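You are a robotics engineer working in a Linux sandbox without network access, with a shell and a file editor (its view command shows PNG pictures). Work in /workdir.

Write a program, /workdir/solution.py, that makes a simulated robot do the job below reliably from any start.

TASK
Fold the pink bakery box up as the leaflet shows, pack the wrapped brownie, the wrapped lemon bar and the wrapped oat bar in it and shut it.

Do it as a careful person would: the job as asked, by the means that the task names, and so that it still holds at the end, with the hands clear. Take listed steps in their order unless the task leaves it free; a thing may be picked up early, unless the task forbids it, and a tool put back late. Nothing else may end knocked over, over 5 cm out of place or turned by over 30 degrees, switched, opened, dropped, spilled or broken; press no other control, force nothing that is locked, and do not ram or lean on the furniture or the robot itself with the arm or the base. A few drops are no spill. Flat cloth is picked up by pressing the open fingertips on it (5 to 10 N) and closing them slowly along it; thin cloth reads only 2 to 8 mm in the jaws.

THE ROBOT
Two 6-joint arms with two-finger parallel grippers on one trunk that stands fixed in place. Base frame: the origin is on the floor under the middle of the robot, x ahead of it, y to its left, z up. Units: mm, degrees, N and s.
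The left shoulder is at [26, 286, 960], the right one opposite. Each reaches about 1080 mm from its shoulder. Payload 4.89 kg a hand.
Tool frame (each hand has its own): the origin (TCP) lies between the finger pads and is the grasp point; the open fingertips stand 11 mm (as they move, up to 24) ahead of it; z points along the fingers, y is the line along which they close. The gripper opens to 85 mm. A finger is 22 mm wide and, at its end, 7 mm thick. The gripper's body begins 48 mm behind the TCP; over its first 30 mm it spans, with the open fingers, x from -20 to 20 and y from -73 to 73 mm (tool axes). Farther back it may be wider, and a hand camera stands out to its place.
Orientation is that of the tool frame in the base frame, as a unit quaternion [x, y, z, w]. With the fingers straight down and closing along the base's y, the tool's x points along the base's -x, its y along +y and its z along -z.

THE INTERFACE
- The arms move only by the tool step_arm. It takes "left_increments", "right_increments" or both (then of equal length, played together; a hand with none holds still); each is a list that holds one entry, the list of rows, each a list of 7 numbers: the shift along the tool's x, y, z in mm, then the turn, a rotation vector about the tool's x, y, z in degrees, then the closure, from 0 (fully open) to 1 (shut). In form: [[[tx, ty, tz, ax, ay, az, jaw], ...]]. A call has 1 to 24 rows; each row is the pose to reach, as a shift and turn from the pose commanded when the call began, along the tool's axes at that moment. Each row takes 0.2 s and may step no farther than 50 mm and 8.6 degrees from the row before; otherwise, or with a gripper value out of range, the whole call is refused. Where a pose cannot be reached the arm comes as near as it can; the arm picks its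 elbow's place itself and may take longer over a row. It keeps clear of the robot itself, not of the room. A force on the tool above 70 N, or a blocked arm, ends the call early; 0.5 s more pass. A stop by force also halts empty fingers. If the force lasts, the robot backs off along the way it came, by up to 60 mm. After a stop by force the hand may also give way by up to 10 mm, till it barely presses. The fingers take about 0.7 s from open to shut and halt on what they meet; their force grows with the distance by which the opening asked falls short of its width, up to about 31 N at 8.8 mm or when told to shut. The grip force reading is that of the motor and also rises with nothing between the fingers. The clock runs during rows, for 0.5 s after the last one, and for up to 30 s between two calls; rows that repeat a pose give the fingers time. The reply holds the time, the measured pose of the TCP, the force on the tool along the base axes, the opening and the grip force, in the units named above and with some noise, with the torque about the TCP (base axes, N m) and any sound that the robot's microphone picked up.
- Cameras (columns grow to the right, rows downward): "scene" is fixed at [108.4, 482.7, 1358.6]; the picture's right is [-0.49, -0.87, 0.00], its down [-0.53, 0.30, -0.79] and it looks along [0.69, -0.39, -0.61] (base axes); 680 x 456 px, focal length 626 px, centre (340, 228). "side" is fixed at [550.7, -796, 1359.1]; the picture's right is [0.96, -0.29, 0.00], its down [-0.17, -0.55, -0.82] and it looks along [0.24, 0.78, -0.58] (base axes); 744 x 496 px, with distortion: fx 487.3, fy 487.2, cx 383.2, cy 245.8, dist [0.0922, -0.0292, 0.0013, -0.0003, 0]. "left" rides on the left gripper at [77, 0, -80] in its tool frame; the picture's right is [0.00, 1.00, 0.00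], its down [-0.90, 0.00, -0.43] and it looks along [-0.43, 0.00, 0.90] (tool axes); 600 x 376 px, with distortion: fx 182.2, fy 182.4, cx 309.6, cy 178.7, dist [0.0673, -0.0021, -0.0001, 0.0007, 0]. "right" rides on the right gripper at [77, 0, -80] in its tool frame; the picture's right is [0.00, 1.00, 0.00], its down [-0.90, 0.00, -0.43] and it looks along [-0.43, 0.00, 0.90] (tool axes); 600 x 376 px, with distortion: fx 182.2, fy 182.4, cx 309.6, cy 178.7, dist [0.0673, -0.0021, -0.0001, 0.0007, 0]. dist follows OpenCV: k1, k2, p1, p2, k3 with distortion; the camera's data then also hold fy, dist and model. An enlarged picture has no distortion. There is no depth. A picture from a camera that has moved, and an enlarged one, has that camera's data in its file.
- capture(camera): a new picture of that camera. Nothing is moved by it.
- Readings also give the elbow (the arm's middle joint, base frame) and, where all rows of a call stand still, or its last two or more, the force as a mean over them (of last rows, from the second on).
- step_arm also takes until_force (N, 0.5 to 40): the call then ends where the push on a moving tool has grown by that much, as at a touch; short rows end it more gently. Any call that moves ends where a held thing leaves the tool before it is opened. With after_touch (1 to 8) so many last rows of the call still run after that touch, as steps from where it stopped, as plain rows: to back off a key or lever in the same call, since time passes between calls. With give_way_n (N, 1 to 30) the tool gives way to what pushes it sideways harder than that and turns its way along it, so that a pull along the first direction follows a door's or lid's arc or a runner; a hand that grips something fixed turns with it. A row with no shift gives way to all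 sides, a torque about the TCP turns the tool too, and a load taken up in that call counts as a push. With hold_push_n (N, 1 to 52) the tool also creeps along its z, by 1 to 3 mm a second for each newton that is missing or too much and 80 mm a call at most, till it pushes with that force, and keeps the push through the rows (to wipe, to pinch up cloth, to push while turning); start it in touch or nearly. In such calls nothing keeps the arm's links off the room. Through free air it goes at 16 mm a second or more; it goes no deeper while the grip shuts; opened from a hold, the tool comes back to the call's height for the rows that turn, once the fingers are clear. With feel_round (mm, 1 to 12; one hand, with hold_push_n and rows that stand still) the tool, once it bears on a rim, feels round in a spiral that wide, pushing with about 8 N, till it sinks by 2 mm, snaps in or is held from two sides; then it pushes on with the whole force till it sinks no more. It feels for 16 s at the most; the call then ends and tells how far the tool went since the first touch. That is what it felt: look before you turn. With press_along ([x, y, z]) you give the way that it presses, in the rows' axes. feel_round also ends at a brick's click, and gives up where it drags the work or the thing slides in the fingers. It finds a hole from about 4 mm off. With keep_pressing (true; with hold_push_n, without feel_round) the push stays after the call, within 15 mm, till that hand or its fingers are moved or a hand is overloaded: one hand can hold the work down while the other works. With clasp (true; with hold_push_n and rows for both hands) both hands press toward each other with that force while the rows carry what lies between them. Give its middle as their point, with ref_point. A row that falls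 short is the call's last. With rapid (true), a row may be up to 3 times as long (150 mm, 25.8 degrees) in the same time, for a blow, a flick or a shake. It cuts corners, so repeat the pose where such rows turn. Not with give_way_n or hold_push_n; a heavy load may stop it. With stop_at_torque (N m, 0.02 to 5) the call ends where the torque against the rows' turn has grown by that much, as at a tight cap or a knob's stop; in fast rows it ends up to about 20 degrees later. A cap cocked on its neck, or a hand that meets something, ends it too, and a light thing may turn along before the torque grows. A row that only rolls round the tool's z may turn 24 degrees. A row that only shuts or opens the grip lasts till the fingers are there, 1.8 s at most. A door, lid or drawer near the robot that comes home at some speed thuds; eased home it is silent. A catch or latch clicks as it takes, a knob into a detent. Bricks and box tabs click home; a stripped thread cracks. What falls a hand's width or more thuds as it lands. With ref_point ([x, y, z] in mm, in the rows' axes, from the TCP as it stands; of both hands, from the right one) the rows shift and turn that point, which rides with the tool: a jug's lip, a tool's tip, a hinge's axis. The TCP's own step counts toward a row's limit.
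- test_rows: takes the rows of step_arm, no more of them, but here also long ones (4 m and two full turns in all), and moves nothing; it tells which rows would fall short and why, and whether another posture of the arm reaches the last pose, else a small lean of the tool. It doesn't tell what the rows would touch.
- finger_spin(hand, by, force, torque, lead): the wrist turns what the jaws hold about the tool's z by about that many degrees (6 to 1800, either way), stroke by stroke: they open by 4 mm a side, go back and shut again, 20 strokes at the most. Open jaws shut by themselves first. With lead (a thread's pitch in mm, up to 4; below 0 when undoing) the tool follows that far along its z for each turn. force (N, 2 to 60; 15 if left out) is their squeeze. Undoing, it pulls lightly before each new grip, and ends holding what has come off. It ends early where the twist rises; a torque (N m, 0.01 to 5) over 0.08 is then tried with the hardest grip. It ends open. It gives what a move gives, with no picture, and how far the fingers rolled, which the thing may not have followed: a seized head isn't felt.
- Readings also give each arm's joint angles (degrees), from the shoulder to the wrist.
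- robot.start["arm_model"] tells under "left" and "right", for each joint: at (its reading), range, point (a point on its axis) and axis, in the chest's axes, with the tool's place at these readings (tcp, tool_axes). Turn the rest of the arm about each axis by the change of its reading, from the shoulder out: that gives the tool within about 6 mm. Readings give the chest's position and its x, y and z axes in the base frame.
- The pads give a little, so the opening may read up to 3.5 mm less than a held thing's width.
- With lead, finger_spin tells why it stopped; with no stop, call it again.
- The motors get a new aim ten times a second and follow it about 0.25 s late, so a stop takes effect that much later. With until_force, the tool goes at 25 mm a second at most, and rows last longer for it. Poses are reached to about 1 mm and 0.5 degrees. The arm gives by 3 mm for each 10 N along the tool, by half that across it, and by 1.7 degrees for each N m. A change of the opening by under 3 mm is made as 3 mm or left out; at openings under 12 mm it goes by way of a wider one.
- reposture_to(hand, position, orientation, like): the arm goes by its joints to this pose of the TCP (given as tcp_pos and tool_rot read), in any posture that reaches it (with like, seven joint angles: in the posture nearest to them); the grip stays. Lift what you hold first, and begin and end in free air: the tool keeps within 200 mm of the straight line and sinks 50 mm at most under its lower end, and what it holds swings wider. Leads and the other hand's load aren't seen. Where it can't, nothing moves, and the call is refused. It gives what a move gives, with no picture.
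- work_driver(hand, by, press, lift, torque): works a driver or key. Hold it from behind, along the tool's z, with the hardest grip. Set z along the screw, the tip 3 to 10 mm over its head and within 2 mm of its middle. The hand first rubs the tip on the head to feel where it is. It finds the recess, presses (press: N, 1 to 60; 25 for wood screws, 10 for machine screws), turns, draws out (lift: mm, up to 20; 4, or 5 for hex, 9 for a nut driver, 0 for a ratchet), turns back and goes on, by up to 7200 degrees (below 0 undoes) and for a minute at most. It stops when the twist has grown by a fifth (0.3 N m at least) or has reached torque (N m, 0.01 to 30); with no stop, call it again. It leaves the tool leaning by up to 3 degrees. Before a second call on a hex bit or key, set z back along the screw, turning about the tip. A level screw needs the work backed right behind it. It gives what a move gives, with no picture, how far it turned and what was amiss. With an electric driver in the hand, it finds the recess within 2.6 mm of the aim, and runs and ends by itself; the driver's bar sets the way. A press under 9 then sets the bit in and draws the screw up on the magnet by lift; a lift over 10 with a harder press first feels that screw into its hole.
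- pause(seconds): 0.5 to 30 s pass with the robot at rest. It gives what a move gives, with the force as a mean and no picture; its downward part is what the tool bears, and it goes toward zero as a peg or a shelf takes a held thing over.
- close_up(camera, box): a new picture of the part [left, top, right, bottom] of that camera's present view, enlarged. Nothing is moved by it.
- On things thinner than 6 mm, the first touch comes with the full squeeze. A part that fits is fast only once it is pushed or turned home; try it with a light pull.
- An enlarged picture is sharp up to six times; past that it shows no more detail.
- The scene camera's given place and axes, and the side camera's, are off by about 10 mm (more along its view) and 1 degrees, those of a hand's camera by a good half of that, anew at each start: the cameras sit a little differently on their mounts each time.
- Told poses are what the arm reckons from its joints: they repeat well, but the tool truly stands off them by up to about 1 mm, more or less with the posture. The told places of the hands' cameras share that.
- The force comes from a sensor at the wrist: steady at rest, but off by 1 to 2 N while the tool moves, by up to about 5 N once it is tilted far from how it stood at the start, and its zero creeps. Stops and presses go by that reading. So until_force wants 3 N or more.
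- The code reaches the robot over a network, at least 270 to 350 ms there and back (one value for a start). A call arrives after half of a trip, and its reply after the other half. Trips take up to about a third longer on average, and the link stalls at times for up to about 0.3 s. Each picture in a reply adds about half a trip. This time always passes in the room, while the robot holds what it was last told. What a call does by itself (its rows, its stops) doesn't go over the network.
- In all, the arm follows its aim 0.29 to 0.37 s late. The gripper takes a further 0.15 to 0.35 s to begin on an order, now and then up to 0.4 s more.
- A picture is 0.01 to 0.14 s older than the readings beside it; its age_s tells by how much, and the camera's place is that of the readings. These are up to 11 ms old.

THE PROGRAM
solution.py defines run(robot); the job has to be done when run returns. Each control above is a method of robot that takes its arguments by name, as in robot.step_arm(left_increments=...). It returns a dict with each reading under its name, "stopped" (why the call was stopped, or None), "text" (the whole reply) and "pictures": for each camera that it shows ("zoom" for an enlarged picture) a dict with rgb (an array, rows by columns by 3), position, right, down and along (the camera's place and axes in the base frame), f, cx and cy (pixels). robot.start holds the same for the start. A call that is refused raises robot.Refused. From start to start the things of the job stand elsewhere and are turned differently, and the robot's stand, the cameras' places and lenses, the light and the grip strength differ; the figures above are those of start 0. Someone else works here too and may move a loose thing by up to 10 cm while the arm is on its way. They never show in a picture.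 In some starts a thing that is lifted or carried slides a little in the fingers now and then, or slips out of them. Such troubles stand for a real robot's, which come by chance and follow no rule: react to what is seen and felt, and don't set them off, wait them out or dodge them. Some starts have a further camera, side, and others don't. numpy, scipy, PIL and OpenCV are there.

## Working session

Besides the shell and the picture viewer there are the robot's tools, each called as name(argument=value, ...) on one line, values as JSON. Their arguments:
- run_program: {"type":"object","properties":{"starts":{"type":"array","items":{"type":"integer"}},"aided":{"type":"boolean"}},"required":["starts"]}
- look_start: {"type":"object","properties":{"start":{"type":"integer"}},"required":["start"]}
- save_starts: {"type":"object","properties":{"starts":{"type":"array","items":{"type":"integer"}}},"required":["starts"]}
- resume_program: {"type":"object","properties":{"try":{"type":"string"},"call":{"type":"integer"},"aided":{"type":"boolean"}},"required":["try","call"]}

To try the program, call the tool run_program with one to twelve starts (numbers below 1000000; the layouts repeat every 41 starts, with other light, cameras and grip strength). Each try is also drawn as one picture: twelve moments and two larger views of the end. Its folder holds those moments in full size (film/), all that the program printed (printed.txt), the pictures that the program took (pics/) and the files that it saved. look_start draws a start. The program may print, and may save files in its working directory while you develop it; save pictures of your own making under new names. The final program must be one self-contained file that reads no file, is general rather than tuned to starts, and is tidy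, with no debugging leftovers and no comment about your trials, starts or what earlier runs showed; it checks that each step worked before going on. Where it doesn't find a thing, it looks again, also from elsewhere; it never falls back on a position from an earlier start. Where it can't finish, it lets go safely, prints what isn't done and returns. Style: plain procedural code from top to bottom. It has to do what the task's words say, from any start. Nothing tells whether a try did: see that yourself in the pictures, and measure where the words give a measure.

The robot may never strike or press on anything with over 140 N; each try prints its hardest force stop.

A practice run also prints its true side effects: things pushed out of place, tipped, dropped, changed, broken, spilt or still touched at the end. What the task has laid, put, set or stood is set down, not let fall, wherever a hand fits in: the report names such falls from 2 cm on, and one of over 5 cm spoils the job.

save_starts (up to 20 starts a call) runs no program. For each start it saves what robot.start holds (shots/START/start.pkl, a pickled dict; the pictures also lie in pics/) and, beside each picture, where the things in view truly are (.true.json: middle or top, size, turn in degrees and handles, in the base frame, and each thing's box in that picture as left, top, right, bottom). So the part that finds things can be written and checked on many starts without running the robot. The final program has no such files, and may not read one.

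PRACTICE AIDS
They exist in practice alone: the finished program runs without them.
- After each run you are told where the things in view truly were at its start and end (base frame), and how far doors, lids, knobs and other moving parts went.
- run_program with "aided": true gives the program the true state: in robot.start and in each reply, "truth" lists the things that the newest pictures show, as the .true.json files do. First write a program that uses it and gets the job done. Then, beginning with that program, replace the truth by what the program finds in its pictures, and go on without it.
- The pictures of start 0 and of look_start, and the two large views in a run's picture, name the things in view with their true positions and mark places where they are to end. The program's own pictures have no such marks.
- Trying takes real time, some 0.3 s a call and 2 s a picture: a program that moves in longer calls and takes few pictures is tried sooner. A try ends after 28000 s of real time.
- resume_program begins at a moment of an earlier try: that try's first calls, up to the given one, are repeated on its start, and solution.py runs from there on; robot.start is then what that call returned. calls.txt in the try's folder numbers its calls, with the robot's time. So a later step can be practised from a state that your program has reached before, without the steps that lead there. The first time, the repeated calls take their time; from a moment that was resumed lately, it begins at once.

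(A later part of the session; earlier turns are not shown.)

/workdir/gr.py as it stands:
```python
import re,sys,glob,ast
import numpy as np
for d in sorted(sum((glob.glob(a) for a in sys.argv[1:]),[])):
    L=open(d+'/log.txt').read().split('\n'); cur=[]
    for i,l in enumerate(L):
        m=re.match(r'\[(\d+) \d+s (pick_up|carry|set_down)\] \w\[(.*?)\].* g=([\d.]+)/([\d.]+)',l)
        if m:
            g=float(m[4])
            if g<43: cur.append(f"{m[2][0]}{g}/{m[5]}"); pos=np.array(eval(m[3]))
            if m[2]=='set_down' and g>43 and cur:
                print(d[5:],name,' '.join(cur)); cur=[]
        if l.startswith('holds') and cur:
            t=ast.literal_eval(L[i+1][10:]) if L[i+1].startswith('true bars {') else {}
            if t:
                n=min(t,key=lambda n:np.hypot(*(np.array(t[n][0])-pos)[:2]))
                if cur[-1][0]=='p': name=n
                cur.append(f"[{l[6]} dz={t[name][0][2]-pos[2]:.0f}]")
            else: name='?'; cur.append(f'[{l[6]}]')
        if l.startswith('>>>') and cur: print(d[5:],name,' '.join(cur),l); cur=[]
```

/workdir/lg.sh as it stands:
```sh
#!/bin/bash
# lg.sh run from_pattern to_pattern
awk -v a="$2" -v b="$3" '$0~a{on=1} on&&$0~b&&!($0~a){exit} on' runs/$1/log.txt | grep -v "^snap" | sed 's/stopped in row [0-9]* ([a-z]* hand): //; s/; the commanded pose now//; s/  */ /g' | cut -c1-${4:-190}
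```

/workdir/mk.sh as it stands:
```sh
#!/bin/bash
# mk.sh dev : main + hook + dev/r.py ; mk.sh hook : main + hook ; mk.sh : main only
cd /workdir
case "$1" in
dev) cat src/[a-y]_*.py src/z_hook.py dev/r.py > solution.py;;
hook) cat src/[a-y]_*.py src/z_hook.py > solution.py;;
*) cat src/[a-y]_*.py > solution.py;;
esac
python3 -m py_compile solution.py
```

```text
truly, parts that move: pink bakery box left front ear turns from 90 (shut) to 0 (open) degrees: -0 at the start, -25.6 to 147.5 on the way, 89.6 at the end; pink bakery box left lid wing turns from 90 (shut) to 0 (open) degrees: 0 at the start, 0 to 159.6 on the way, 94.4 at the end; pink bakery box left back ear turns from 90 (shut) to 0 (open) degrees: 0 at the start, -25.6 to 146.9 on the way, 89.5 at the end; pink bakery box lid turns from 90 (shut) to 0 (open) degrees: -0 at the start, -1 to 93.8 on the way, 93.8 at the end; pink bakery box back wall turns from 90 (shut) to 0 (open) degrees: -0 at the start, -1.1 to 90.5 on the way, 87.7 at the end; pink bakery box lid flap turns from 90 (shut) to 0 (open) degrees: 0 at the start, 0 to 101.5 on the way, 86 at the end; pink bakery box left side turns from 90 (shut) to 0 (open) degrees: 0 at the start, 0 to 145.4 on the way, 89.7 at the end; pink bakery box inner wall turns from 90 (shut) to 0 (open) degrees: -0 at the start, -0.1 to 108.7 on the way, 86.2 at the end
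The box is folded, packed and shut.

start 7: the program ran to its end; ended at 1100 s after 434 calls; force stops 0; side effects: none; picture: runs/043_start7/film.png
truly, at the start (base frame, mm): pink bakery box middle [785.0, -33.0, 741.0], turned 165.0 degrees; wrapped brownie middle [757.0, -455.0, 749.0], turned 149.0 degrees; pink bakery box inside top [785.0, -34.0, 743.0], turned 165.0 degrees; wrapped lemon bar middle [1036.0, -387.0, 749.0], turned -22.0 degrees; wrapped oat bar middle [858.0, 234.0, 749.0], turned 22.0 degrees; pink bakery box right front ear middle [699.0, 106.0, 741.0], turned to -0.0 degrees (shut 90.0, open 0.0); pink bakery box right side middle [671.0, -3.0, 741.0], turned to -0.0 degrees (shut 90.0, open 0.0); pink bakery box right back ear middle [643.0, -112.0, 741.0], turned to 0.0 degrees (shut 90.0, open 0.0); pink bakery box lid flap middle [704.0, -347.0, 741.0], turned to 0.0 degrees (shut 90.0, open 0.0); pink bakery box front wall middle [814.0, 77.0, 741.0], turned to -0.0 degrees (shut 90.0, open 0.0); pink bakery box right lid wing middle [625.0, -223.0, 741.0], turned to 0.0 degrees (shut 90.0, open 0.0); pink bakery box wall top middle [821.0, 106.0, 741.0], turned to -0.0 degrees (shut 90.0, open 0.0); pink bakery box inner wall middle [828.0, 134.0, 741.0], turned to -0.0 degrees (shut 90.0, open 0.0); pink bakery box lid middle [730.0, -247.0, 741.0], turned to 0.0 degrees (shut 90.0, open 0.0); pink bakery box back wall middle [757.0, -142.0, 741.0], turned to -0.0 degrees (shut 90.0, open 0.0); pink bakery box left lid wing middle [833.0, -277.0, 741.0], turned to 0.0 degrees (shut 90.0, open 0.0)
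truly, at the end (base frame, mm): pink bakery box middle [712.0, 93.0, 741.0], turned -178.0 degrees; wrapped brownie middle [713.0, 90.0, 752.0], turned -88.0 degrees; pink bakery box inside top [712.0, 91.0, 743.0], turned -178.0 degrees; wrapped lemon bar middle [769.0, 100.0, 752.0], turned 94.0 degrees; wrapped oat bar middle [657.0, 88.0, 752.0], turned -88.0 degrees; pink bakery box lid middle [713.0, 86.0, 792.0], turned to 93.9 degrees (shut 90.0, open 0.0); pink bakery box back wall middle [716.0, 5.0, 768.0], turned to 87.7 degrees (shut 90.0, open 0.0); pink bakery box left back ear middle [778.0, 12.0, 768.0], turned to 89.5 degrees (shut 90.0, open 0.0); pink bakery box left lid wing middle [798.0, 92.0, 771.0], turned to 94.7 degrees (shut 90.0, open 0.0); pink bakery box wall top middle [709.0, 177.0, 794.0], turned to 92.7 degrees (shut 90.0, open 0.0); pink bakery box left side middle [804.0, 97.0, 768.0], turned to 89.6 degrees (shut 90.0, open 0.0); pink bakery box right back ear middle [653.0, 7.0, 768.0], turned to 89.5 degrees (shut 90.0, open 0.0); pink bakery box right lid wing middle [627.0, 86.0, 771.0], turned to 93.3 degrees (shut 90.0, open 0.0); pink bakery box right side middle [621.0, 90.0, 768.0], turned to 89.6 degrees (shut 90.0, open 0.0); pink bakery box lid flap middle [709.0, 168.0, 768.0], turned to 85.9 degrees (shut 90.0, open 0.0); pink bakery box inner wall middle [709.0, 173.0, 768.0], turned to 86.5 degrees (shut 90.0, open 0.0)
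truly, parts that move: pink bakery box right front ear turns from 90 (shut) to 0 (open) degrees: -0 at the start, -23.3 to 146.1 on the way, 89.6 at the end; pink bakery box right side turns from 90 (shut) to 0 (open) degrees: -0 at the start, -2.1 to 144.6 on the way, 89.6 at the end; pink bakery box right back ear turns from 90 (shut) to 0 (open) degrees: 0 at the start, -23.3 to 145.9 on the way, 89.5 at the end; pink bakery box lid flap turns from 90 (shut) to 0 (open) degrees: 0 at the start, 0 to 102.7 on the way, 85.9 at the end; pink bakery box front wall turns from 90 (shut) to 0 (open) degrees: -0 at the start, -0.1 to 91 on the way, 89.5 at the end; pink bakery box right lid wing turns from 90 (shut) to 0 (open) degrees: 0 at the start, -1 to 157.6 on the way, 93.3 at the end; pink bakery box wall top turns from 90 (shut) to 0 (open) degrees: -0 at the start, -0 to 95.1 on the way, 92.7 at the end; pink bakery box inner wall turns from 90 (shut) to 0 (open) degrees: -0 at the start, -0.7 to 120.7 on the way, 86.5 at the end
a bar slipped out of the fingers.
The box is folded, packed and shut.

start 8: the program ran to its end; ended at 1005 s after 374 calls; force stops 0; side effects: none; picture: runs/043_start8/film.png
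truly, at the start (base frame, mm): pink bakery box middle [749.0, -199.0, 741.0], turned -9.0 degrees; wrapped brownie middle [904.0, -455.0, 749.0], turned -164.0 degrees; pink bakery box inside top [749.0, -197.0, 743.0], turned -9.0 degrees; wrapped lemon bar middle [643.0, -468.0, 749.0], turned 144.0 degrees; wrapped oat bar middle [768.0, 283.0, 749.0], turned -114.0 degrees; pink bakery box left lid wing middle [678.0, 40.0, 741.0], turned to 0.0 degrees (shut 90.0, open 0.0); pink bakery box left back ear middle [650.0, -69.0, 741.0], turned to 0.0 degrees (shut 90.0, open 0.0); pink bakery box left front ear middle [614.0, -291.0, 741.0], turned to -0.0 degrees (shut 90.0, open 0.0); pink bakery box left side middle [632.0, -180.0, 741.0], turned to 0.0 degrees (shut 90.0, open 0.0); pink bakery box lid middle [784.0, 19.0, 741.0], turned to 0.0 degrees (shut 90.0, open 0.0); pink bakery box inner wall middle [721.0, -369.0, 741.0], turned to -0.0 degrees (shut 90.0, open 0.0); pink bakery box back wall middle [767.0, -87.0, 741.0], turned to -0.0 degrees (shut 90.0, open 0.0); pink bakery box wall top middle [726.0, -340.0, 741.0], turned to -0.0 degrees (shut 90.0, open 0.0); pink bakery box front wall middle [730.0, -311.0, 741.0], turned to -0.0 degrees (shut 90.0, open 0.0); pink bakery box lid flap middle [801.0, 121.0, 741.0], turned to 0.0 degrees (shut 90.0, open 0.0); pink bakery box right lid wing middle [891.0, 5.0, 741.0], turned to 0.0 degrees (shut 90.0, open 0.0)
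truly, at the end (base frame, mm): pink bakery box middle [715.0, -118.0, 741.0], turned -1.0 degrees; wrapped brownie middle [771.0, -120.0, 752.0], turned -92.0 degrees; pink bakery box inside top [715.0, -117.0, 743.0], turned -1.0 degrees; wrapped lemon bar middle [659.0, -115.0, 752.0], turned -91.0 degrees; wrapped oat bar middle [714.0, -119.0, 752.0], turned 89.0 degrees; pink bakery box lid middle [715.0, -111.0, 792.0], turned to 93.8 degrees (shut 90.0, open 0.0); pink bakery box back wall middle [717.0, -31.0, 768.0], turned to 87.7 degrees (shut 90.0, open 0.0); pink bakery box right back ear middle [779.0, -36.0, 768.0], turned to 89.5 degrees (shut 90.0, open 0.0); pink bakery box right lid wing middle [800.0, -116.0, 772.0], turned to 94.8 degrees (shut 90.0, open 0.0); pink bakery box wall top middle [713.0, -202.0, 794.0], turned to 92.4 degrees (shut 90.0, open 0.0); pink bakery box left back ear middle [654.0, -33.0, 768.0], turned to 89.5 degrees (shut 90.0, open 0.0); pink bakery box right side middle [806.0, -120.0, 768.0], turned to 89.6 degrees (shut 90.0, open 0.0); pink bakery box left lid wing middle [628.0, -112.0, 772.0], turned to 92.1 degrees (shut 90.0, open 0.0); pink bakery box left side middle [623.0, -116.0, 768.0], turned to 89.6 degrees (shut 90.0, open 0.0); pink bakery box lid flap middle [713.0, -193.0, 768.0], turned to 86.0 degrees (shut 90.0, open 0.0); pink bakery box inner wall middle [713.0, -198.0, 768.0], turned to 86.8 degrees (shut 90.0, open 0.0)
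truly, parts that move: pink bakery box left lid wing turns from 90 (shut) to 0 (open) degrees: 0 at the start, 0 to 154.7 on the way, 92.1 at the end; pink bakery box left back ear turns from 90 (shut) to 0 (open) degrees: 0 at the start, -27.9 to 145.3 on the way, 89.5 at the end; pink bakery box left front ear turns from 90 (shut) to 0 (open) degrees: -0 at the start, -27.9 to 144.5 on the way, 89.6 at the end; pink bakery box left side turns from 90 (shut) to 0 (open) degrees: 0 at the start, 0 to 146.5 on the way, 89.6 at the end; pink bakery box lid turns from 90 (shut) to 0 (open) degrees: 0 at the start, -0.9 to 93.8 on the way, 93.8 at the end; pink bakery box inner wall turns from 90 (shut) to 0 (open) degrees: -0 at the start, -0 to 121.2 on the way, 86.8 at the end; pink bakery box back wall turns from 90 (shut) to 0 (open) degrees: -0 at the start, -1.6 to 90.5 on the way, 87.7 at the end; pink bakery box wall top turns from 90 (shut) to 0 (open) degrees: -0 at the start, -0.1 to 95.1 on the way, 92.4 at the end
The box is folded, packed and shut.

start 14: the program ran to its end; ended at 996 s after 375 calls; force stops 0; side effects: none; picture: runs/043_start14/film.png
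truly, at the start (base frame, mm): pink bakery box middle [758.0, -124.0, 741.0], turned 4.0 degrees; wrapped brownie middle [796.0, -482.0, 749.0], turned -5.0 degrees; pink bakery box inside top [758.0, -122.0, 743.0], turned 4.0 degrees; wrapped lemon bar middle [932.0, -378.0, 749.0], turned 97.0 degrees; wrapped oat bar middle [790.0, 288.0, 749.0], turned 134.0 degrees; pink bakery box left lid wing middle [633.0, 92.0, 741.0], turned to 0.0 degrees (shut 90.0, open 0.0); pink bakery box lid middle [741.0, 97.0, 741.0], turned to 0.0 degrees (shut 90.0, open 0.0); pink bakery box left back ear middle [632.0, -21.0, 741.0], turned to 0.0 degrees (shut 90.0, open 0.0); pink bakery box lid flap middle [733.0, 200.0, 741.0], turned to 0.0 degrees (shut 90.0, open 0.0); pink bakery box back wall middle [749.0, -11.0, 741.0], turned to -0.0 degrees (shut 90.0, open 0.0); pink bakery box left front ear middle [649.0, -245.0, 741.0], turned to -0.0 degrees (shut 90.0, open 0.0); pink bakery box right lid wing middle [848.0, 108.0, 741.0], turned to 0.0 degrees (shut 90.0, open 0.0); pink bakery box inner wall middle [772.0, -296.0, 741.0], turned to -0.0 degrees (shut 90.0, open 0.0); pink bakery box left side middle [640.0, -133.0, 741.0], turned to 0.0 degrees (shut 90.0, open 0.0); pink bakery box wall top middle [769.0, -267.0, 741.0], turned to -0.0 degrees (shut 90.0, open 0.0); pink bakery box right back ear middle [867.0, -3.0, 741.0], turned to 0.0 degrees (shut 90.0, open 0.0)
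truly, at the end (base frame, mm): pink bakery box middle [706.0, -110.0, 741.0], turned 0.0 degrees; wrapped brownie middle [764.0, -111.0, 752.0], turned 89.0 degrees; pink bakery box inside top [706.0, -108.0, 743.0], turned 0.0 degrees; wrapped lemon bar middle [651.0, -107.0, 752.0], turned -90.0 degrees; wrapped oat bar middle [707.0, -108.0, 752.0], turned 90.0 degrees; pink bakery box lid middle [706.0, -103.0, 791.0], turned to 94.3 degrees (shut 90.0, open 0.0); pink bakery box back wall middle [706.0, -22.0, 768.0], turned to 88.0 degrees (shut 90.0, open 0.0); pink bakery box right back ear middle [769.0, -26.0, 768.0], turned to 89.5 degrees (shut 90.0, open 0.0); pink bakery box right lid wing middle [791.0, -106.0, 771.0], turned to 96.2 degrees (shut 90.0, open 0.0); pink bakery box wall top middle [706.0, -193.0, 794.0], turned to 93.0 degrees (shut 90.0, open 0.0); pink bakery box right side middle [798.0, -110.0, 768.0], turned to 89.7 degrees (shut 90.0, open 0.0); pink bakery box left back ear middle [644.0, -26.0, 768.0], turned to 89.5 degrees (shut 90.0, open 0.0); pink bakery box left lid wing middle [620.0, -105.0, 770.0], turned to 93.6 degrees (shut 90.0, open 0.0); pink bakery box left side middle [614.0, -109.0, 768.0], turned to 89.6 degrees (shut 90.0, open 0.0); pink bakery box lid flap middle [706.0, -185.0, 766.0], turned to 85.5 degrees (shut 90.0, open 0.0); pink bakery box inner wall middle [706.0, -189.0, 768.0], turned to 86.2 degrees (shut 90.0, open 0.0)
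truly, parts that move: pink bakery box left lid wing turns from 90 (shut) to 0 (open) degrees: 0 at the start, 0 to 157.2 on the way, 93.6 at the end; pink bakery box lid turns from 90 (shut) to 0 (open) degrees: 0 at the start, -1.1 to 94.3 on the way, 94.3 at the end; pink bakery box left back ear turns from 90 (shut) to 0 (open) degrees: 0 at the start, -25.5 to 145.7 on the way, 89.5 at the end; pink bakery box lid flap turns from 90 (shut) to 0 (open) degrees: 0 at the start, 0 to 104 on the way, 85.5 at the end; pink bakery box back wall turns from 90 (shut) to 0 (open) degrees: -0 at the start, -1.4 to 90.5 on the way, 88 at the end; pink bakery box left front ear turns from 90 (shut) to 0 (open) degrees: -0 at the start, -25.5 to 145.4 on the way, 89.6 at the end; pink bakery box right lid wing turns from 90 (shut) to 0 (open) degrees: 0 at the start, 0 to 161.5 on the way, 96.2 at the end; pink bakery box inner wall turns from 90 (shut) to 0 (open) degrees: -0 at the start, -0.5 to 121.2 on the way, 86.2 at the end
The box is folded, packed and shut.

start 23: the program ran to its end; ended at 1003 s after 365 calls; force stops 0; side effects: none; picture: runs/043_start23/film.png
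truly, at the start (base frame, mm): pink bakery box middle [733.0, 96.0, 741.0], turned 168.0 degrees; wrapped brownie middle [623.0, -316.0, 749.0], turned 38.0 degrees; pink bakery box inside top [732.0, 94.0, 743.0], turned 168.0 degrees; wrapped lemon bar middle [816.0, -327.0, 749.0], turned 162.0 degrees; wrapped oat bar middle [736.0, 380.0, 749.0], turned 11.0 degrees; pink bakery box right front ear middle [641.0, 231.0, 741.0], turned to -0.0 degrees (shut 90.0, open 0.0); pink bakery box inner wall middle [769.0, 265.0, 741.0], turned to -0.0 degrees (shut 90.0, open 0.0); pink bakery box wall top middle [763.0, 236.0, 741.0], turned to -0.0 degrees (shut 90.0, open 0.0); pink bakery box front wall middle [757.0, 207.0, 741.0], turned to -0.0 degrees (shut 90.0, open 0.0); pink bakery box lid flap middle [665.0, -222.0, 741.0], turned to 0.0 degrees (shut 90.0, open 0.0); pink bakery box right side middle [617.0, 121.0, 741.0], turned to 0.0 degrees (shut 90.0, open 0.0); pink bakery box right lid wing middle [580.0, -101.0, 741.0], turned to 0.0 degrees (shut 90.0, open 0.0); pink bakery box lid middle [686.0, -121.0, 741.0], turned to 0.0 degrees (shut 90.0, open 0.0); pink bakery box left front ear middle [872.0, 181.0, 741.0], turned to -0.0 degrees (shut 90.0, open 0.0); pink bakery box right back ear middle [594.0, 11.0, 741.0], turned to 0.0 degrees (shut 90.0, open 0.0); pink bakery box left lid wing middle [791.0, -146.0, 741.0], turned to 0.0 degrees (shut 90.0, open 0.0)
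truly, at the end (base frame, mm): pink bakery box middle [711.0, 108.0, 741.0], turned -179.0 degrees; wrapped brownie middle [712.0, 107.0, 752.0], turned 91.0 degrees; pink bakery box inside top [711.0, 106.0, 743.0], turned -179.0 degrees; wrapped lemon bar middle [769.0, 109.0, 752.0], turned -88.0 degrees; wrapped oat bar middle [656.0, 104.0, 752.0], turned -90.0 degrees; pink bakery box lid middle [711.0, 101.0, 792.0], turned to 94.1 degrees (shut 90.0, open 0.0); pink bakery box back wall middle [712.0, 20.0, 768.0], turned to 87.7 degrees (shut 90.0, open 0.0); pink bakery box left back ear middle [775.0, 25.0, 768.0], turned to 89.5 degrees (shut 90.0, open 0.0); pink bakery box left lid wing middle [797.0, 105.0, 771.0], turned to 94.1 degrees (shut 90.0, open 0.0); pink bakery box wall top middle [710.0, 191.0, 794.0], turned to 90.7 degrees (shut 90.0, open 0.0); pink bakery box left side middle [803.0, 109.0, 768.0], turned to 89.6 degrees (shut 90.0, open 0.0); pink bakery box right back ear middle [650.0, 24.0, 768.0], turned to 89.5 degrees (shut 90.0, open 0.0); pink bakery box right lid wing middle [626.0, 102.0, 771.0], turned to 94.4 degrees (shut 90.0, open 0.0); pink bakery box right side middle [619.0, 107.0, 768.0], turned to 89.7 degrees (shut 90.0, open 0.0); pink bakery box lid flap middle [710.0, 183.0, 767.0], turned to 85.7 degrees (shut 90.0, open 0.0); pink bakery box inner wall middle [710.0, 188.0, 768.0], turned to 88.5 degrees (shut 90.0, open 0.0)
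truly, parts that move: pink bakery box right front ear turns from 90 (shut) to 0 (open) degrees: -0 at the start, -22.6 to 146.4 on the way, 89.6 at the end; pink bakery box inner wall turns from 90 (shut) to 0 (open) degrees: -0 at the start, -0.5 to 121.4 on the way, 88.5 at the end; pink bakery box wall top turns from 90 (shut) to 0 (open) degrees: -0 at the start, -0 to 95.1 on the way, 90.7 at the end; pink bakery box front wall turns from 90 (shut) to 0 (open) degrees: -0 at the start, -0 to 91 on the way, 89.5 at the end; pink bakery box lid flap turns from 90 (shut) to 0 (open) degrees: 0 at the start, 0 to 99.1 on the way, 85.7 at the end; pink bakery box right side turns from 90 (shut) to 0 (open) degrees: 0 at the start, 0 to 144.3 on the way, 89.7 at the end; pink bakery box right lid wing turns from 90 (shut) to 0 (open) degrees: 0 at the start, 0 to 159.6 on the way, 94.4 at the end; pink bakery box lid turns from 90 (shut) to 0 (open) degrees: 0 at the start, -1 to 94.1 on the way, 94.1 at the end
The box is folded, packed and shut.

start 24: the program ran to its end; ended at 1032 s after 368 calls; force stops 0; side effects: none; picture: runs/043_start24/film.png
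truly, at the start (base frame, mm): pink bakery box middle [774.0, -93.0, 741.0], turned 10.0 degrees; wrapped brownie middle [736.0, -413.0, 749.0], turned 174.0 degrees; pink bakery box inside top [774.0, -91.0, 743.0], turned 10.0 degrees; wrapped lemon bar middle [913.0, -370.0, 749.0], turned -176.0 degrees; wrapped oat bar middle [994.0, 361.0, 749.0], turned 56.0 degrees; pink bakery box left lid wing middle [631.0, 111.0, 741.0], turned to 0.0 degrees (shut 90.0, open 0.0); pink bakery box left back ear middle [639.0, -1.0, 741.0], turned to 0.0 degrees (shut 90.0, open 0.0); pink bakery box lid middle [737.0, 126.0, 741.0], turned to 0.0 degrees (shut 90.0, open 0.0); pink bakery box left front ear middle [677.0, -223.0, 741.0], turned to -0.0 degrees (shut 90.0, open 0.0); pink bakery box lid flap middle [720.0, 228.0, 741.0], turned to 0.0 degrees (shut 90.0, open 0.0); pink bakery box back wall middle [755.0, 19.0, 741.0], turned to -0.0 degrees (shut 90.0, open 0.0); pink bakery box left side middle [658.0, -112.0, 741.0], turned to 0.0 degrees (shut 90.0, open 0.0); pink bakery box right lid wing middle [843.0, 147.0, 741.0], turned to 0.0 degrees (shut 90.0, open 0.0); pink bakery box inner wall middle [803.0, -263.0, 741.0], turned to -0.0 degrees (shut 90.0, open 0.0); pink bakery box wall top middle [798.0, -234.0, 741.0], turned to -0.0 degrees (shut 90.0, open 0.0); pink bakery box front wall middle [793.0, -204.0, 741.0], turned to -0.0 degrees (shut 90.0, open 0.0)
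truly, at the end (base frame, mm): pink bakery box middle [707.0, -106.0, 741.0], turned -1.0 degrees; wrapped brownie middle [652.0, -107.0, 752.0], turned -90.0 degrees; pink bakery box inside top [707.0, -105.0, 743.0], turned -1.0 degrees; wrapped lemon bar middle [765.0, -106.0, 752.0], turned -92.0 degrees; wrapped oat bar middle [708.0, -107.0, 752.0], turned -91.0 degrees; pink bakery box lid middle [707.0, -100.0, 792.0], turned to 93.2 degrees (shut 90.0, open 0.0); pink bakery box back wall middle [708.0, -19.0, 768.0], turned to 88.4 degrees (shut 90.0, open 0.0); pink bakery box right back ear middle [770.0, -24.0, 768.0], turned to 89.5 degrees (shut 90.0, open 0.0); pink bakery box right lid wing middle [792.0, -104.0, 771.0], turned to 95.4 degrees (shut 90.0, open 0.0); pink bakery box wall top middle [706.0, -190.0, 794.0], turned to 91.5 degrees (shut 90.0, open 0.0); pink bakery box right side middle [799.0, -107.0, 768.0], turned to 89.5 degrees (shut 90.0, open 0.0); pink bakery box left back ear middle [645.0, -22.0, 768.0], turned to 89.5 degrees (shut 90.0, open 0.0); pink bakery box left lid wing middle [621.0, -102.0, 771.0], turned to 94.2 degrees (shut 90.0, open 0.0); pink bakery box left side middle [615.0, -106.0, 768.0], turned to 89.6 degrees (shut 90.0, open 0.0); pink bakery box lid flap middle [706.0, -182.0, 768.0], turned to 86.7 degrees (shut 90.0, open 0.0); pink bakery box inner wall middle [706.0, -186.0, 768.0], turned to 87.7 degrees (shut 90.0, open 0.0)
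truly, parts that move: pink bakery box left lid wing turns from 90 (shut) to 0 (open) degrees: 0 at the start, 0 to 158.1 on the way, 94.2 at the end; pink bakery box left back ear turns from 90 (shut) to 0 (open) degrees: 0 at the start, -24.7 to 145.5 on the way, 89.5 at the end; pink bakery box lid turns from 90 (shut) to 0 (open) degrees: 0 at the start, -0.9 to 93.2 on the way, 93.2 at the end; pink bakery box left front ear turns from 90 (shut) to 0 (open) degrees: -0 at the start, -24.7 to 147.2 on the way, 89.6 at the end; pink bakery box lid flap turns from 90 (shut) to 0 (open) degrees: 0 at the start, 0 to 102.5 on the way, 86.7 at the end; pink bakery box back wall turns from 90 (shut) to 0 (open) degrees: -0 at the start, -1 to 90.5 on the way, 88.4 at the end; pink bakery box left side turns from 90 (shut) to 0 (open) degrees: 0 at the start, 0 to 145.1 on the way, 89.6 at the end; pink bakery box right lid wing turns from 90 (shut) to 0 (open) degrees: 0 at the start, 0 to 160.1 on the way, 95.4 at the end
The box is folded, packed and shut.

start 29: the program ran to its end; ended at 1000 s after 369 calls; force stops 0; side effects: none; picture: runs/043_start29/film.png
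truly, at the start (base frame, mm): pink bakery box middle [780.0, -229.0, 741.0], turned 6.0 degrees; wrapped brownie middle [645.0, -497.0, 749.0], turned 71.0 degrees; pink bakery box inside top [780.0, -227.0, 743.0], turned 6.0 degrees; wrapped lemon bar middle [992.0, -483.0, 749.0], turned 166.0 degrees; wrapped oat bar middle [822.0, 232.0, 749.0], turned 74.0 degrees; pink bakery box left lid wing middle [650.0, -16.0, 741.0], turned to 0.0 degrees (shut 90.0, open 0.0); pink bakery box lid flap middle [748.0, 94.0, 741.0], turned to 0.0 degrees (shut 90.0, open 0.0); pink bakery box left back ear middle [651.0, -128.0, 741.0], turned to 0.0 degrees (shut 90.0, open 0.0); pink bakery box lid middle [758.0, -9.0, 741.0], turned to 0.0 degrees (shut 90.0, open 0.0); pink bakery box left front ear middle [673.0, -352.0, 741.0], turned to -0.0 degrees (shut 90.0, open 0.0); pink bakery box back wall middle [769.0, -116.0, 741.0], turned to -0.0 degrees (shut 90.0, open 0.0); pink bakery box left side middle [662.0, -240.0, 741.0], turned to 0.0 degrees (shut 90.0, open 0.0); pink bakery box right lid wing middle [865.0, 6.0, 741.0], turned to 0.0 degrees (shut 90.0, open 0.0); pink bakery box inner wall middle [797.0, -400.0, 741.0], turned to -0.0 degrees (shut 90.0, open 0.0); pink bakery box wall top middle [794.0, -371.0, 741.0], turned to -0.0 degrees (shut 90.0, open 0.0); pink bakery box front wall middle [791.0, -341.0, 741.0], turned to -0.0 degrees (shut 90.0, open 0.0)
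truly, at the end (base frame, mm): pink bakery box middle [712.0, -116.0, 741.0], turned -1.0 degrees; wrapped brownie middle [658.0, -115.0, 752.0], turned 91.0 degrees; pink bakery box inside top [712.0, -115.0, 743.0], turned -1.0 degrees; wrapped lemon bar middle [714.0, -115.0, 752.0], turned -90.0 degrees; wrapped oat bar middle [770.0, -118.0, 752.0], turned -92.0 degrees; pink bakery box lid middle [712.0, -109.0, 792.0], turned to 94.0 degrees (shut 90.0, open 0.0); pink bakery box back wall middle [714.0, -29.0, 768.0], turned to 87.7 degrees (shut 90.0, open 0.0); pink bakery box right back ear middle [776.0, -34.0, 768.0], turned to 89.5 degrees (shut 90.0, open 0.0); pink bakery box right lid wing middle [797.0, -114.0, 771.0], turned to 95.7 degrees (shut 90.0, open 0.0); pink bakery box wall top middle [710.0, -200.0, 794.0], turned to 93.0 degrees (shut 90.0, open 0.0); pink bakery box right side middle [804.0, -118.0, 768.0], turned to 89.6 degrees (shut 90.0, open 0.0); pink bakery box left back ear middle [651.0, -32.0, 768.0], turned to 89.5 degrees (shut 90.0, open 0.0); pink bakery box left lid wing middle [626.0, -111.0, 771.0], turned to 93.5 degrees (shut 90.0, open 0.0); pink bakery box left side middle [620.0, -115.0, 768.0], turned to 89.7 degrees (shut 90.0, open 0.0); pink bakery box lid flap middle [711.0, -192.0, 767.0], turned to 85.8 degrees (shut 90.0, open 0.0); pink bakery box inner wall middle [711.0, -196.0, 768.0], turned to 86.3 degrees (shut 90.0, open 0.0)
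truly, parts that move: pink bakery box left lid wing turns from 90 (shut) to 0 (open) degrees: 0 at the start, 0 to 157.4 on the way, 93.5 at the end; pink bakery box lid flap turns from 90 (shut) to 0 (open) degrees: 0 at the start, 0 to 102.9 on the way, 85.8 at the end; pink bakery box left back ear turns from 90 (shut) to 0 (open) degrees: 0 at the start, -23.5 to 146 on the way, 89.5 at the end; pink bakery box lid turns from 90 (shut) to 0 (open) degrees: 0 at the start, -1.1 to 94 on the way, 94 at the end; pink bakery box left front ear turns from 90 (shut) to 0 (open) degrees: -0 at the start, -23.5 to 146.8 on the way, 89.6 at the end; pink bakery box back wall turns from 90 (shut) to 0 (open) degrees: -0 at the start, -0.9 to 90.5 on the way, 87.7 at the end; pink bakery box left side turns from 90 (shut) to 0 (open) degrees: 0 at the start, 0 to 144.6 on the way, 89.7 at the end; pink bakery box right lid wing turns from 90 (shut) to 0 (open) degrees: 0 at the start, 0 to 161.4 on the way, 95.7 at the end
The box is folded, packed and shut.

start 35: the program ran to its end; ended at 1054 s after 410 calls; force stops 0; side effects: none; picture: runs/043_start35/film.png
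truly, at the start (base frame, mm): pink bakery box middle [796.0, -126.0, 741.0], turned 52.0 degrees; wrapped brownie middle [672.0, -328.0, 749.0], turned 165.0 degrees; pink bakery box inside top [794.0, -125.0, 743.0], turned 52.0 degrees; wrapped lemon bar middle [824.0, -406.0, 749.0], turned 100.0 degrees; wrapped oat bar middle [883.0, 229.0, 749.0], turned 130.0 degrees; pink bakery box lid flap middle [539.0, 73.0, 741.0], turned to -0.0 degrees (shut 90.0, open 0.0); pink bakery box right lid wing middle [684.0, 96.0, 741.0], turned to 0.0 degrees (shut 90.0, open 0.0); pink bakery box lid middle [621.0, 9.0, 741.0], turned to -0.0 degrees (shut 90.0, open 0.0); pink bakery box left lid wing middle [552.0, -74.0, 741.0], turned to 0.0 degrees (shut 90.0, open 0.0); pink bakery box left side middle [724.0, -220.0, 741.0], turned to 0.0 degrees (shut 90.0, open 0.0); pink bakery box back wall middle [706.0, -57.0, 741.0], turned to -0.0 degrees (shut 90.0, open 0.0); pink bakery box right back ear middle [779.0, 36.0, 741.0], turned to 0.0 degrees (shut 90.0, open 0.0); pink bakery box left front ear middle [813.0, -288.0, 741.0], turned to -0.0 degrees (shut 90.0, open 0.0); pink bakery box left back ear middle [635.0, -151.0, 741.0], turned to 0.0 degrees (shut 90.0, open 0.0)
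truly, at the end (base frame, mm): pink bakery box middle [704.0, -108.0, 741.0], turned -2.0 degrees; wrapped brownie middle [652.0, -107.0, 752.0], turned -90.0 degrees; pink bakery box inside top [704.0, -106.0, 743.0], turned -2.0 degrees; wrapped lemon bar middle [764.0, -108.0, 752.0], turned -93.0 degrees; wrapped oat bar middle [708.0, -108.0, 752.0], turned 88.0 degrees; pink bakery box lid middle [704.0, -101.0, 792.0], turned to 93.7 degrees (shut 90.0, open 0.0); pink bakery box back wall middle [707.0, -20.0, 768.0], turned to 87.7 degrees (shut 90.0, open 0.0); pink bakery box right back ear middle [769.0, -27.0, 768.0], turned to 89.5 degrees (shut 90.0, open 0.0); pink bakery box right lid wing middle [789.0, -107.0, 772.0], turned to 93.6 degrees (shut 90.0, open 0.0); pink bakery box wall top middle [701.0, -191.0, 794.0], turned to 92.6 degrees (shut 90.0, open 0.0); pink bakery box right side middle [795.0, -111.0, 768.0], turned to 89.6 degrees (shut 90.0, open 0.0); pink bakery box left back ear middle [644.0, -22.0, 768.0], turned to 89.5 degrees (shut 90.0, open 0.0); pink bakery box left lid wing middle [618.0, -101.0, 772.0], turned to 93.8 degrees (shut 90.0, open 0.0); pink bakery box left side middle [612.0, -105.0, 768.0], turned to 89.6 degrees (shut 90.0, open 0.0); pink bakery box lid flap middle [701.0, -183.0, 768.0], turned to 86.1 degrees (shut 90.0, open 0.0); pink bakery box inner wall middle [701.0, -188.0, 768.0], turned to 86.6 degrees (shut 90.0, open 0.0)
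truly, parts that move: pink bakery box lid flap turns from 90 (shut) to 0 (open) degrees: -0 at the start, -0 to 100.9 on the way, 86.1 at the end; pink bakery box right lid wing turns from 90 (shut) to 0 (open) degrees: 0 at the start, 0 to 158.4 on the way, 93.6 at the end; pink bakery box lid turns from 90 (shut) to 0 (open) degrees: -0 at the start, -0.8 to 93.7 on the way, 93.7 at the end; pink bakery box left lid wing turns from 90 (shut) to 0 (open) degrees: 0 at the start, 0 to 158.7 on the way, 93.8 at the end; pink bakery box left side turns from 90 (shut) to 0 (open) degrees: 0 at the start, 0 to 145.7 on the way, 89.6 at the end; pink bakery box back wall turns from 90 (shut) to 0 (open) degrees: -0 at the start, -1.3 to 90.5 on the way, 87.7 at the end; pink bakery box right back ear turns from 90 (shut) to 0 (open) degrees: 0 at the start, -27.9 to 145.7 on the way, 89.5 at the end; pink bakery box left front ear turns from 90 (shut) to 0 (open) degrees: -0 at the start, -26.3 to 144.7 on the way, 89.6 at the end
The box is folded, packed and shut.
```

```bash
cd /workdir; cp -r src /tmp/src_043; ./mk.sh; cp solution.py /workdir/good_043.py; python3 gr.py 'runs/043*' | cut -c1-150; ls *.png *.jpg 2>/dev/null | head -30; ls runs/*/ | grep -i leaf | head; find . -iname "*leaf*" | head
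```

```text
043_start14 oat p39.7/0.9 [T dz=4] c39.7/0.7 [T dz=5] s39.7/0.9
043_start14 lemon p39.7/2.2 [T dz=5] c39.7/2.1 [T dz=6] s39.7/2.4
043_start14 brownie p35.5/2.1 [T dz=4] c35.5/1.7 [T dz=4] s36.0/1.7
043_start14 oat p39.2/1.5 [T dz=4] c39.2/1.1 [T dz=4] s39.2/1.4
043_start23 brownie p36.0/1.6 [T dz=4] c36.0/2.2 [T dz=4] s36.0/1.6
043_start23 oat p39.4/1.7 [T dz=3] c39.1/1.7 [T dz=4] s39.1/2.2
043_start23 lemon p39.4/0.5 [T dz=4] c39.4/1.5 [T dz=4] s39.4/1.3
043_start23 brownie p36.7/1.3 [T dz=2] c36.7/1.3 [T dz=2] s37.1/1.4
043_start24 oat p39.5/0.9 [T dz=1] c39.5/0.6 [T dz=0] s39.5/1.2
043_start24 brownie p37.2/1.1 [T dz=4] c37.2/1.7 [T dz=5] s37.2/1.3
043_start24 lemon p40.3/2.4 [T dz=3] c39.5/1.2 [T dz=4] s39.5/1.1
043_start24 oat p39.5/0.8 [T dz=4] c39.5/0.3 [T dz=4] s39.5/0.8
043_start29 lemon p39.7/1.3 [T dz=2] c39.7/0.9 [T dz=2] s39.7/1.8
043_start29 oat p40.0/0.9 [T dz=3] c40.0/1.7 [T dz=4] s40.0/1.3
043_start29 brownie p36.0/2.6 [T dz=4] c36.0/2.5 [T dz=4] s36.0/2.3
043_start29 oat p39.7/1.6 [T dz=5] c39.7/0.9 [T dz=6] s39.7/1.5
043_start29 lemon p40.0/2.7 [T dz=3] c40.0/2.1 [T dz=4] s40.0/2.4
043_start3 lemon p39.6/0.8 [T dz=4] c39.6/1.7 [T dz=4] s39.6/1.1
043_start3 brownie p37.4/1.2 [T dz=5] c37.1/1.2 [T dz=4] s37.4/1.4
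043_start3 lemon p39.6/1.2 [T dz=5] c39.6/1.4 [T dz=5] s39.6/1.0
043_start3 oat p39.2/2.1 [T dz=3] c39.2/1.6 [T dz=3] s39.2/2.2
043_start35 brownie p36.4/1.2 [T dz=4] c36.4/1.4 [T dz=5] s36.4/1.7
043_start35 oat p39.5/1.0 [T dz=4] c39.5/0.8 [T dz=4] s39.5/1.1
043_start35 brownie p35.9/0.6 [T dz=4] c35.9/0.9 [T dz=-4] s36.4/0.1
043_start35 lemon p39.5/1.8 [T dz=4] c39.5/1.1 [T dz=4] s39.5/1.9
043_start35 oat p39.5/1.5 [T dz=4] c39.5/1.6 [T dz=3] s39.5/1.5
043_start4 brownie p37.3/0.8 [T dz=5] c37.3/1.3 [T dz=5] s37.3/1.6
043_start4 brownie p36.7/0.9 [T dz=4] c36.7/1.6 [T dz=4] s36.7/1.6
043_start4 lemon p39.7/1.9 [T dz=4] c39.7/1.3 [T dz=4] s39.7/1.5
043_start4 oat p39.7/0.4 [T dz=4] c39.7/0.8 [T dz=4] s39.7/1.3
043_start6 brownie p36.8/1.0 [T dz=4] c36.8/0.9 [T dz=5] s37.2/1.1
043_start6 lemon p39.6/2.0 [T dz=4] c39.6/1.7 [T dz=4] s39.6/1.9
043_start6 brownie p37.2/0.8 [T dz=4] c37.2/0.8 [T dz=3] s37.2/1.4
043_start6 oat p39.6/1.5 [T dz=5] c39.6/1.4 [T dz=5] s39.6/1.6
043_start7 lemon p39.6/0.2 [T dz=1] c39.6/0.8 [T dz=0] s39.6/0.5
043_start7 oat p39.6/1.6 [T dz=5] c39.6/0.9 [T dz=4] s39.6/1.1
043_start7 oat p39.6/0.6 [T dz=2] c39.6/0.6 [T dz=2] s39.6/1.6
043_start7 lemon p39.6/1.3 [T dz=4] c39.6/1.3 [T dz=5] s39.6/1.4
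043_start7 brownie p37.6/1.5 [T dz=4] c36.7/0.2 [F dz=-40] >>> a bar slipped out of the fingers.
043_start7 brownie p37.6/0.9 [T dz=3] c37.6/1.4 [T dz=3] s37.6/1.0
043_start8 oat p39.5/0.5 [T dz=4] c39.5/1.0 [T dz=5] s39.5/1.3
043_start8 lemon p39.5/1.7 [T dz=4] c39.5/1.9 [T dz=4] s39.5/2.1
043_start8 brownie p37.2/1.8 [T dz=4] c37.2/1.4 [T dz=1] s37.2/1.6
043_start8 oat p39.5/0.9 [T dz=4] c39.5/0.7 [T dz=4] s39.5/0.9
```

View /workdir/runs/043_start7/film.png

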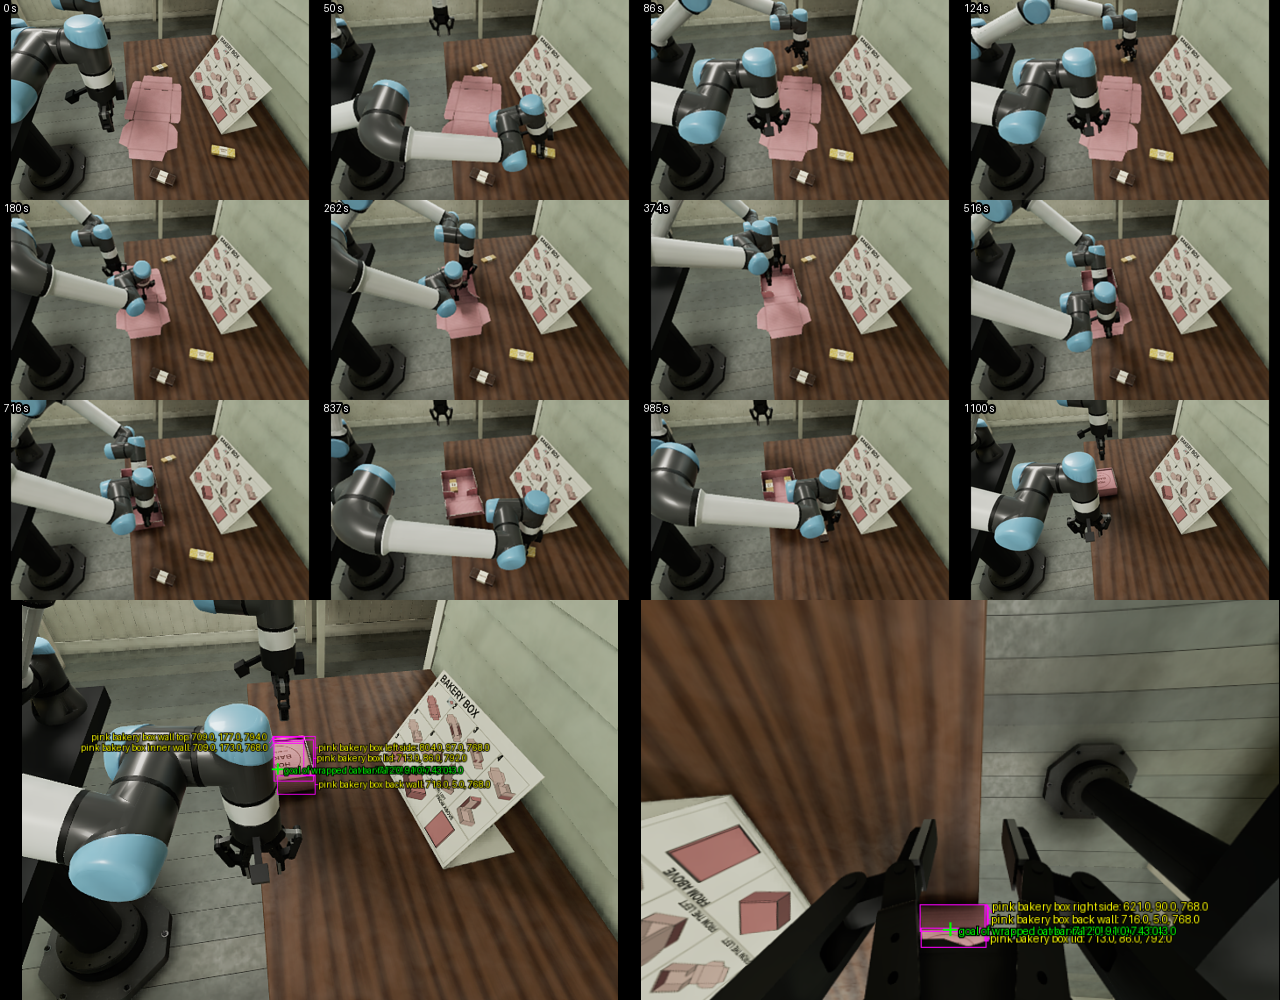

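```bash
cd /workdir && ls runs/00[0-3]*/pics/*zoom*.png | head; ./lg.sh 043_start4 "=== stand_back" "=== pack" 170 | grep -n -B9 -A4 ">>>"; ./lg.sh 043_start7 "=== pack" "=== shut" 170 | grep -B6 -A12 ">>>"
```

```text
runs/003_start6/pics/001_zoom.png
runs/003_start6/pics/002_zoom.png
runs/003_start6/pics/003_zoom.png
runs/003_start6/pics/004_zoom.png
runs/003_start6/pics/005_zoom.png
runs/003_start6/pics/006_zoom.png
runs/003_start6/pics/007_zoom.png
runs/003_start6/pics/008_zoom.png
runs/003_start6/pics/009_zoom.png
runs/003_start6/pics/011_zoom.png
49-[238 697s overfold] L[86.3,245.7,93.3] F=[0.0,-1.5,0.2] g=50.8/0.1 RLW=95
50-fit#[23] q=0.73 [706.2, -102.8, 88.5] err=[0.2, 0.2, 0.5] 
51-fit#[23] q=0.86 [706.3, -102.6, 88.1] err=[0.3, 0.4, 0.1] {'back wall': 8, 'near wing': 109, 'far wing': 98} 
52-=== fold_flap at call 243 t=706
53-[246 715s pin] R[-0.1,184.6,8.6] F=[-1.7,-0.1,1.6] g=44.8/0.0 
54-[247 717s pin] R[0.9,185.1,6.7] F=[-5.7,-1.4,34.9] g=48.3/7.0 
55-[249 723s get_behind] L[-0.3,324.6,23.4] e=[0,0,2] F=[-0.5,-1.0,-0.3] g=45.6/0.0 
56-[250 728s take_flap] L[-0.7,282.4,38.5] e=[-1,0,2] F=[-0.3,-1.2,-0.1] g=28.4/0.0 LF=26
57-[251 732s take_flap] L[-0.6,303.4,24.7] F=[-0.0,-1.7,0.2] g=0.0/19.8 
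58:>>> the flap was not between the fingers.
59-[253 736s let_go] L[-0.4,303.5,97.0] F=[-0.6,-1.3,-0.1] g=45.6/0.0 
60-[255 740s let_go] R[0.4,184.7,76.7] F=[-2.3,0.7,0.9] g=44.8/0.1 
61-fit#[25] q=0.78 [706.6, -102.6, 88.1] err=[0.6, 0.4, 0.1] 
62-fit#[25] q=0.88 [706.5, -102.7, 88.1] err=[0.5, 0.3, 0.1] {'back wall': 8, 'flap': 34} 
[365 916s pick_up] R[20.9,548.8,47.3] F=[0.4,-0.6,0.9] g=37.6/1.5 
holds True
true bars {'brownie': ([23.0, 549.0, 51.0], 56, 0), 'lemon': ([56.0, -5.0, 12.0], 1, 0), 'oat': ([-54.0, 2.0, 12.0], -1, 0)}
[372 934s carry] R[-0.6,-0.5,49.1] F=[0.0,0.0,1.0] g=36.7/0.2 
holds False
true bars {'brownie': ([156.0, 360.0, 9.0], 0, 0), 'lemon': ([56.0, -5.0, 12.0], 1, 0), 'oat': ([-54.0, 2.0, 12.0], -1, 0)}
>>> a bar slipped out of the fingers.
[374 936s let_go] L[-34.9,-471.0,210.8] F=[0.1,0.2,-0.4] g=44.8/0.1 
[375 939s let_go] R[-0.2,-0.7,120.4] F=[0.3,-0.1,0.6] g=46.1/0.1 
fit#[44] q=0.82 [712.8, 91.3, -87.9] err=[0.8, -0.7, 0.1] 
fit#[44] q=0.81 [712.8, 90.9, -88.0] err=[0.8, -1.1, 0.0] {'back wall': 21} 
bars#45 [770, 98, 94]e(1,-1,1) [660, 86, 92]e(1,-2,1)
bars#46 [880, -262, 92]e(-2,1,0)
[382 962s spread_bars] L[-0.0,0.2,8.8] F=[-0.2,-0.7,-0.3] g=0.0/15.8 
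[383 967s spread_bars] L[-0.3,0.1,79.9] F=[0.1,-0.6,-0.2] g=36.4/0.1 
bars#47 [880, -262, 92]e(-2,1,0)
bars#48 [882, -262, 90]e(0,1,-2)
[390 986s pick_up] R[156.4,358.8,33.0] F=[-0.7,0.1,1.6] g=66.1/0.1 
[391 988s pick_up] R[156.3,358.9,12.8] F=[-0.5,-0.2,1.0] g=66.1/0.1 
```

```bash
cd /workdir && ./lg.sh 043_start4 "=== stand_back" "=== pack" 170 | sed -n '12,24p;62,80p'; grep -h -A1 "=== fold_flap" runs/043*/log.txt | head -0; for s in 3 4 6 7 8 14 23 24 29 35; do echo $s $(./lg.sh 043_start$s "=== stand_back" "=== pack" 250 | grep "^fit.*{" | sed 's/.*{/{/' | tr '\n' ' ') ; done; ls runs/000*/pics runs/001*/pics 2>/dev/null | head -30; ls /tmp/*.png | head -40
```

```text
[185 534s take_flap] L[-0.1,314.8,18.6] F=[-2.2,-1.0,-0.4] g=2.7/18.9 LF=54
[189 541s pin] R[0.8,-0.1,8.7] F=[-2.0,-0.0,1.5] g=44.3/0.0 
[190 543s pin] R[1.8,0.2,6.9] F=[-6.8,0.4,34.6] g=48.1/6.5 
[192 551s stand_back_wall] L[-1.0,92.8,238.4] e=[-1,2,-1] F=[1.4,0.0,-13.2] g=3.2/19.0 BW=84 LBE=89 RBE=89 LF=9
[194 559s stand_back_wall] L[0.6,315.8,24.9] F=[1.5,-1.8,-0.2] g=2.7/18.9 LBE=86 RBE=84 LF=53
[195 566s pause] L[0.3,315.7,24.8] F=[0.5,-1.9,-0.4] g=2.7/18.8 R[2.1,0.6,6.9] F=[-5.6,1.3,34.1] g=48.1/7.4 
[196 570s stand_back_wall] L[0.4,351.1,82.4] F=[-0.8,-1.8,-1.9] g=30.0/0.0 BW=9 LF=27
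fit#[21] q=0.76 [705.9, -103.0, 88.5] err=[0.9, 0.0, 0.5] 
fit#[21] q=0.95 [705.8, -102.8, 88.6] err=[0.8, 0.2, 0.6] {'back wall': 8, 'flap': 42} 
=== fold_wings at call 202 t=580
[205 589s pin] R[-0.6,185.2,8.6] F=[-1.8,0.1,2.1] g=44.8/0.2 
[206 592s pin] R[0.3,185.4,6.8] F=[-5.5,-2.2,34.7] g=48.3/7.3 
[208 598s pry] L[-116.1,242.6,0.4] e=[1,-2,3] F=[-0.6,-1.2,0.6] g=44.8/0.0 
fit#[25] q=0.88 [706.5, -102.7, 88.1] err=[0.5, 0.3, 0.1] {'back wall': 8, 'flap': 34} 
=== fold_flap at call 257 t=744
[260 753s pin] R[0.4,185.5,8.2] F=[-2.3,-0.1,2.5] g=44.8/0.0 
[261 755s pin] R[1.5,186.0,6.7] F=[-5.3,-1.3,33.9] g=48.3/7.4 
[263 761s get_behind] L[-0.4,327.5,15.9] F=[-0.4,-1.3,0.4] g=45.6/0.0 
[264 766s take_flap] L[0.2,283.0,36.7] F=[0.2,1.7,0.2] g=27.5/1.5 LF=101
[265 769s take_flap] L[-0.2,302.8,24.1] F=[-2.6,0.2,2.2] g=2.7/18.9 LF=90
[269 777s pin] R[0.2,0.4,8.2] F=[-1.5,-0.1,1.8] g=44.8/0.1 BW=8
[270 779s pin] R[1.5,0.6,6.9] F=[-7.4,-0.3,34.2] g=48.3/7.3 
[272 786s fold_flap] L[1.2,120.6,232.2] F=[4.2,-0.9,-2.4] g=3.2/19.0 BW=73 LBE=89 RBE=88 LF=41
[273 789s pause] L[1.2,120.2,232.3] F=[4.1,-0.9,-2.3] g=3.2/18.4 R[1.5,0.8,6.9] F=[-7.1,-0.1,34.7] g=48.3/6.8 
[274 794s fold_flap] L[0.8,286.0,181.7] F=[-0.4,-1.5,-0.4] g=60.5/0.1 BW=22 LBE=86 RBE=84 LF=50
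fit#[27] q=0.72 [708.7, -103.0, 88.2] err=[0.7, -0.0, 0.2] 
fit#[27] q=0.80 [708.7, -102.5, 88.2] err=[0.7, 0.5, 0.2] {'back wall': 21, 'flap': 50} 
3 {'back wall': 8, 'flap': 23} {'back wall': 7, 'near wing': 93, 'far wing': 100} {'back wall': 22, 'flap': 51}
4 {'back wall': 8, 'flap': 42} {'back wall': 8, 'near wing': 109, 'far wing': 98} {'back wall': 8, 'flap': 34} {'back wall': 21, 'flap': 50}
6 {'back wall': 8, 'flap': 39} {'back wall': 9, 'near wing': 94, 'far wing': 99} {'back wall': 22, 'flap': 51}
7 {'back wall': 8, 'flap': 37} {'back wall': 8, 'near wing': 93, 'far wing': 90} {'back wall': 21, 'flap': 51}
8 {'back wall': 7, 'flap': 27} {'back wall': 7, 'near wing': 93, 'far wing': 99} {'back wall': 23, 'flap': 52}
14 {'back wall': 8, 'flap': 23} {'back wall': 8, 'near wing': 93, 'far wing': 99} {'back wall': 22, 'flap': 51}
23 {'back wall': 8, 'flap': 38} {'back wall': 8, 'near wing': 93, 'far wing': 92} {'back wall': 21, 'flap': 49}
24 {'back wall': 7, 'flap': 19} {'back wall': 7, 'near wing': 94, 'far wing': 101} {'back wall': 23, 'flap': 55}
29 {'back wall': 8, 'flap': 34} {'back wall': 8, 'near wing': 93, 'far wing': 95} {'back wall': 21, 'flap': 48}
35 {'back wall': 8, 'flap': 38} {'back wall': 8, 'near wing': 93, 'far wing': 99} {'back wall': 22, 'flap': 52}
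/tmp/m.png
/tmp/o.png
```

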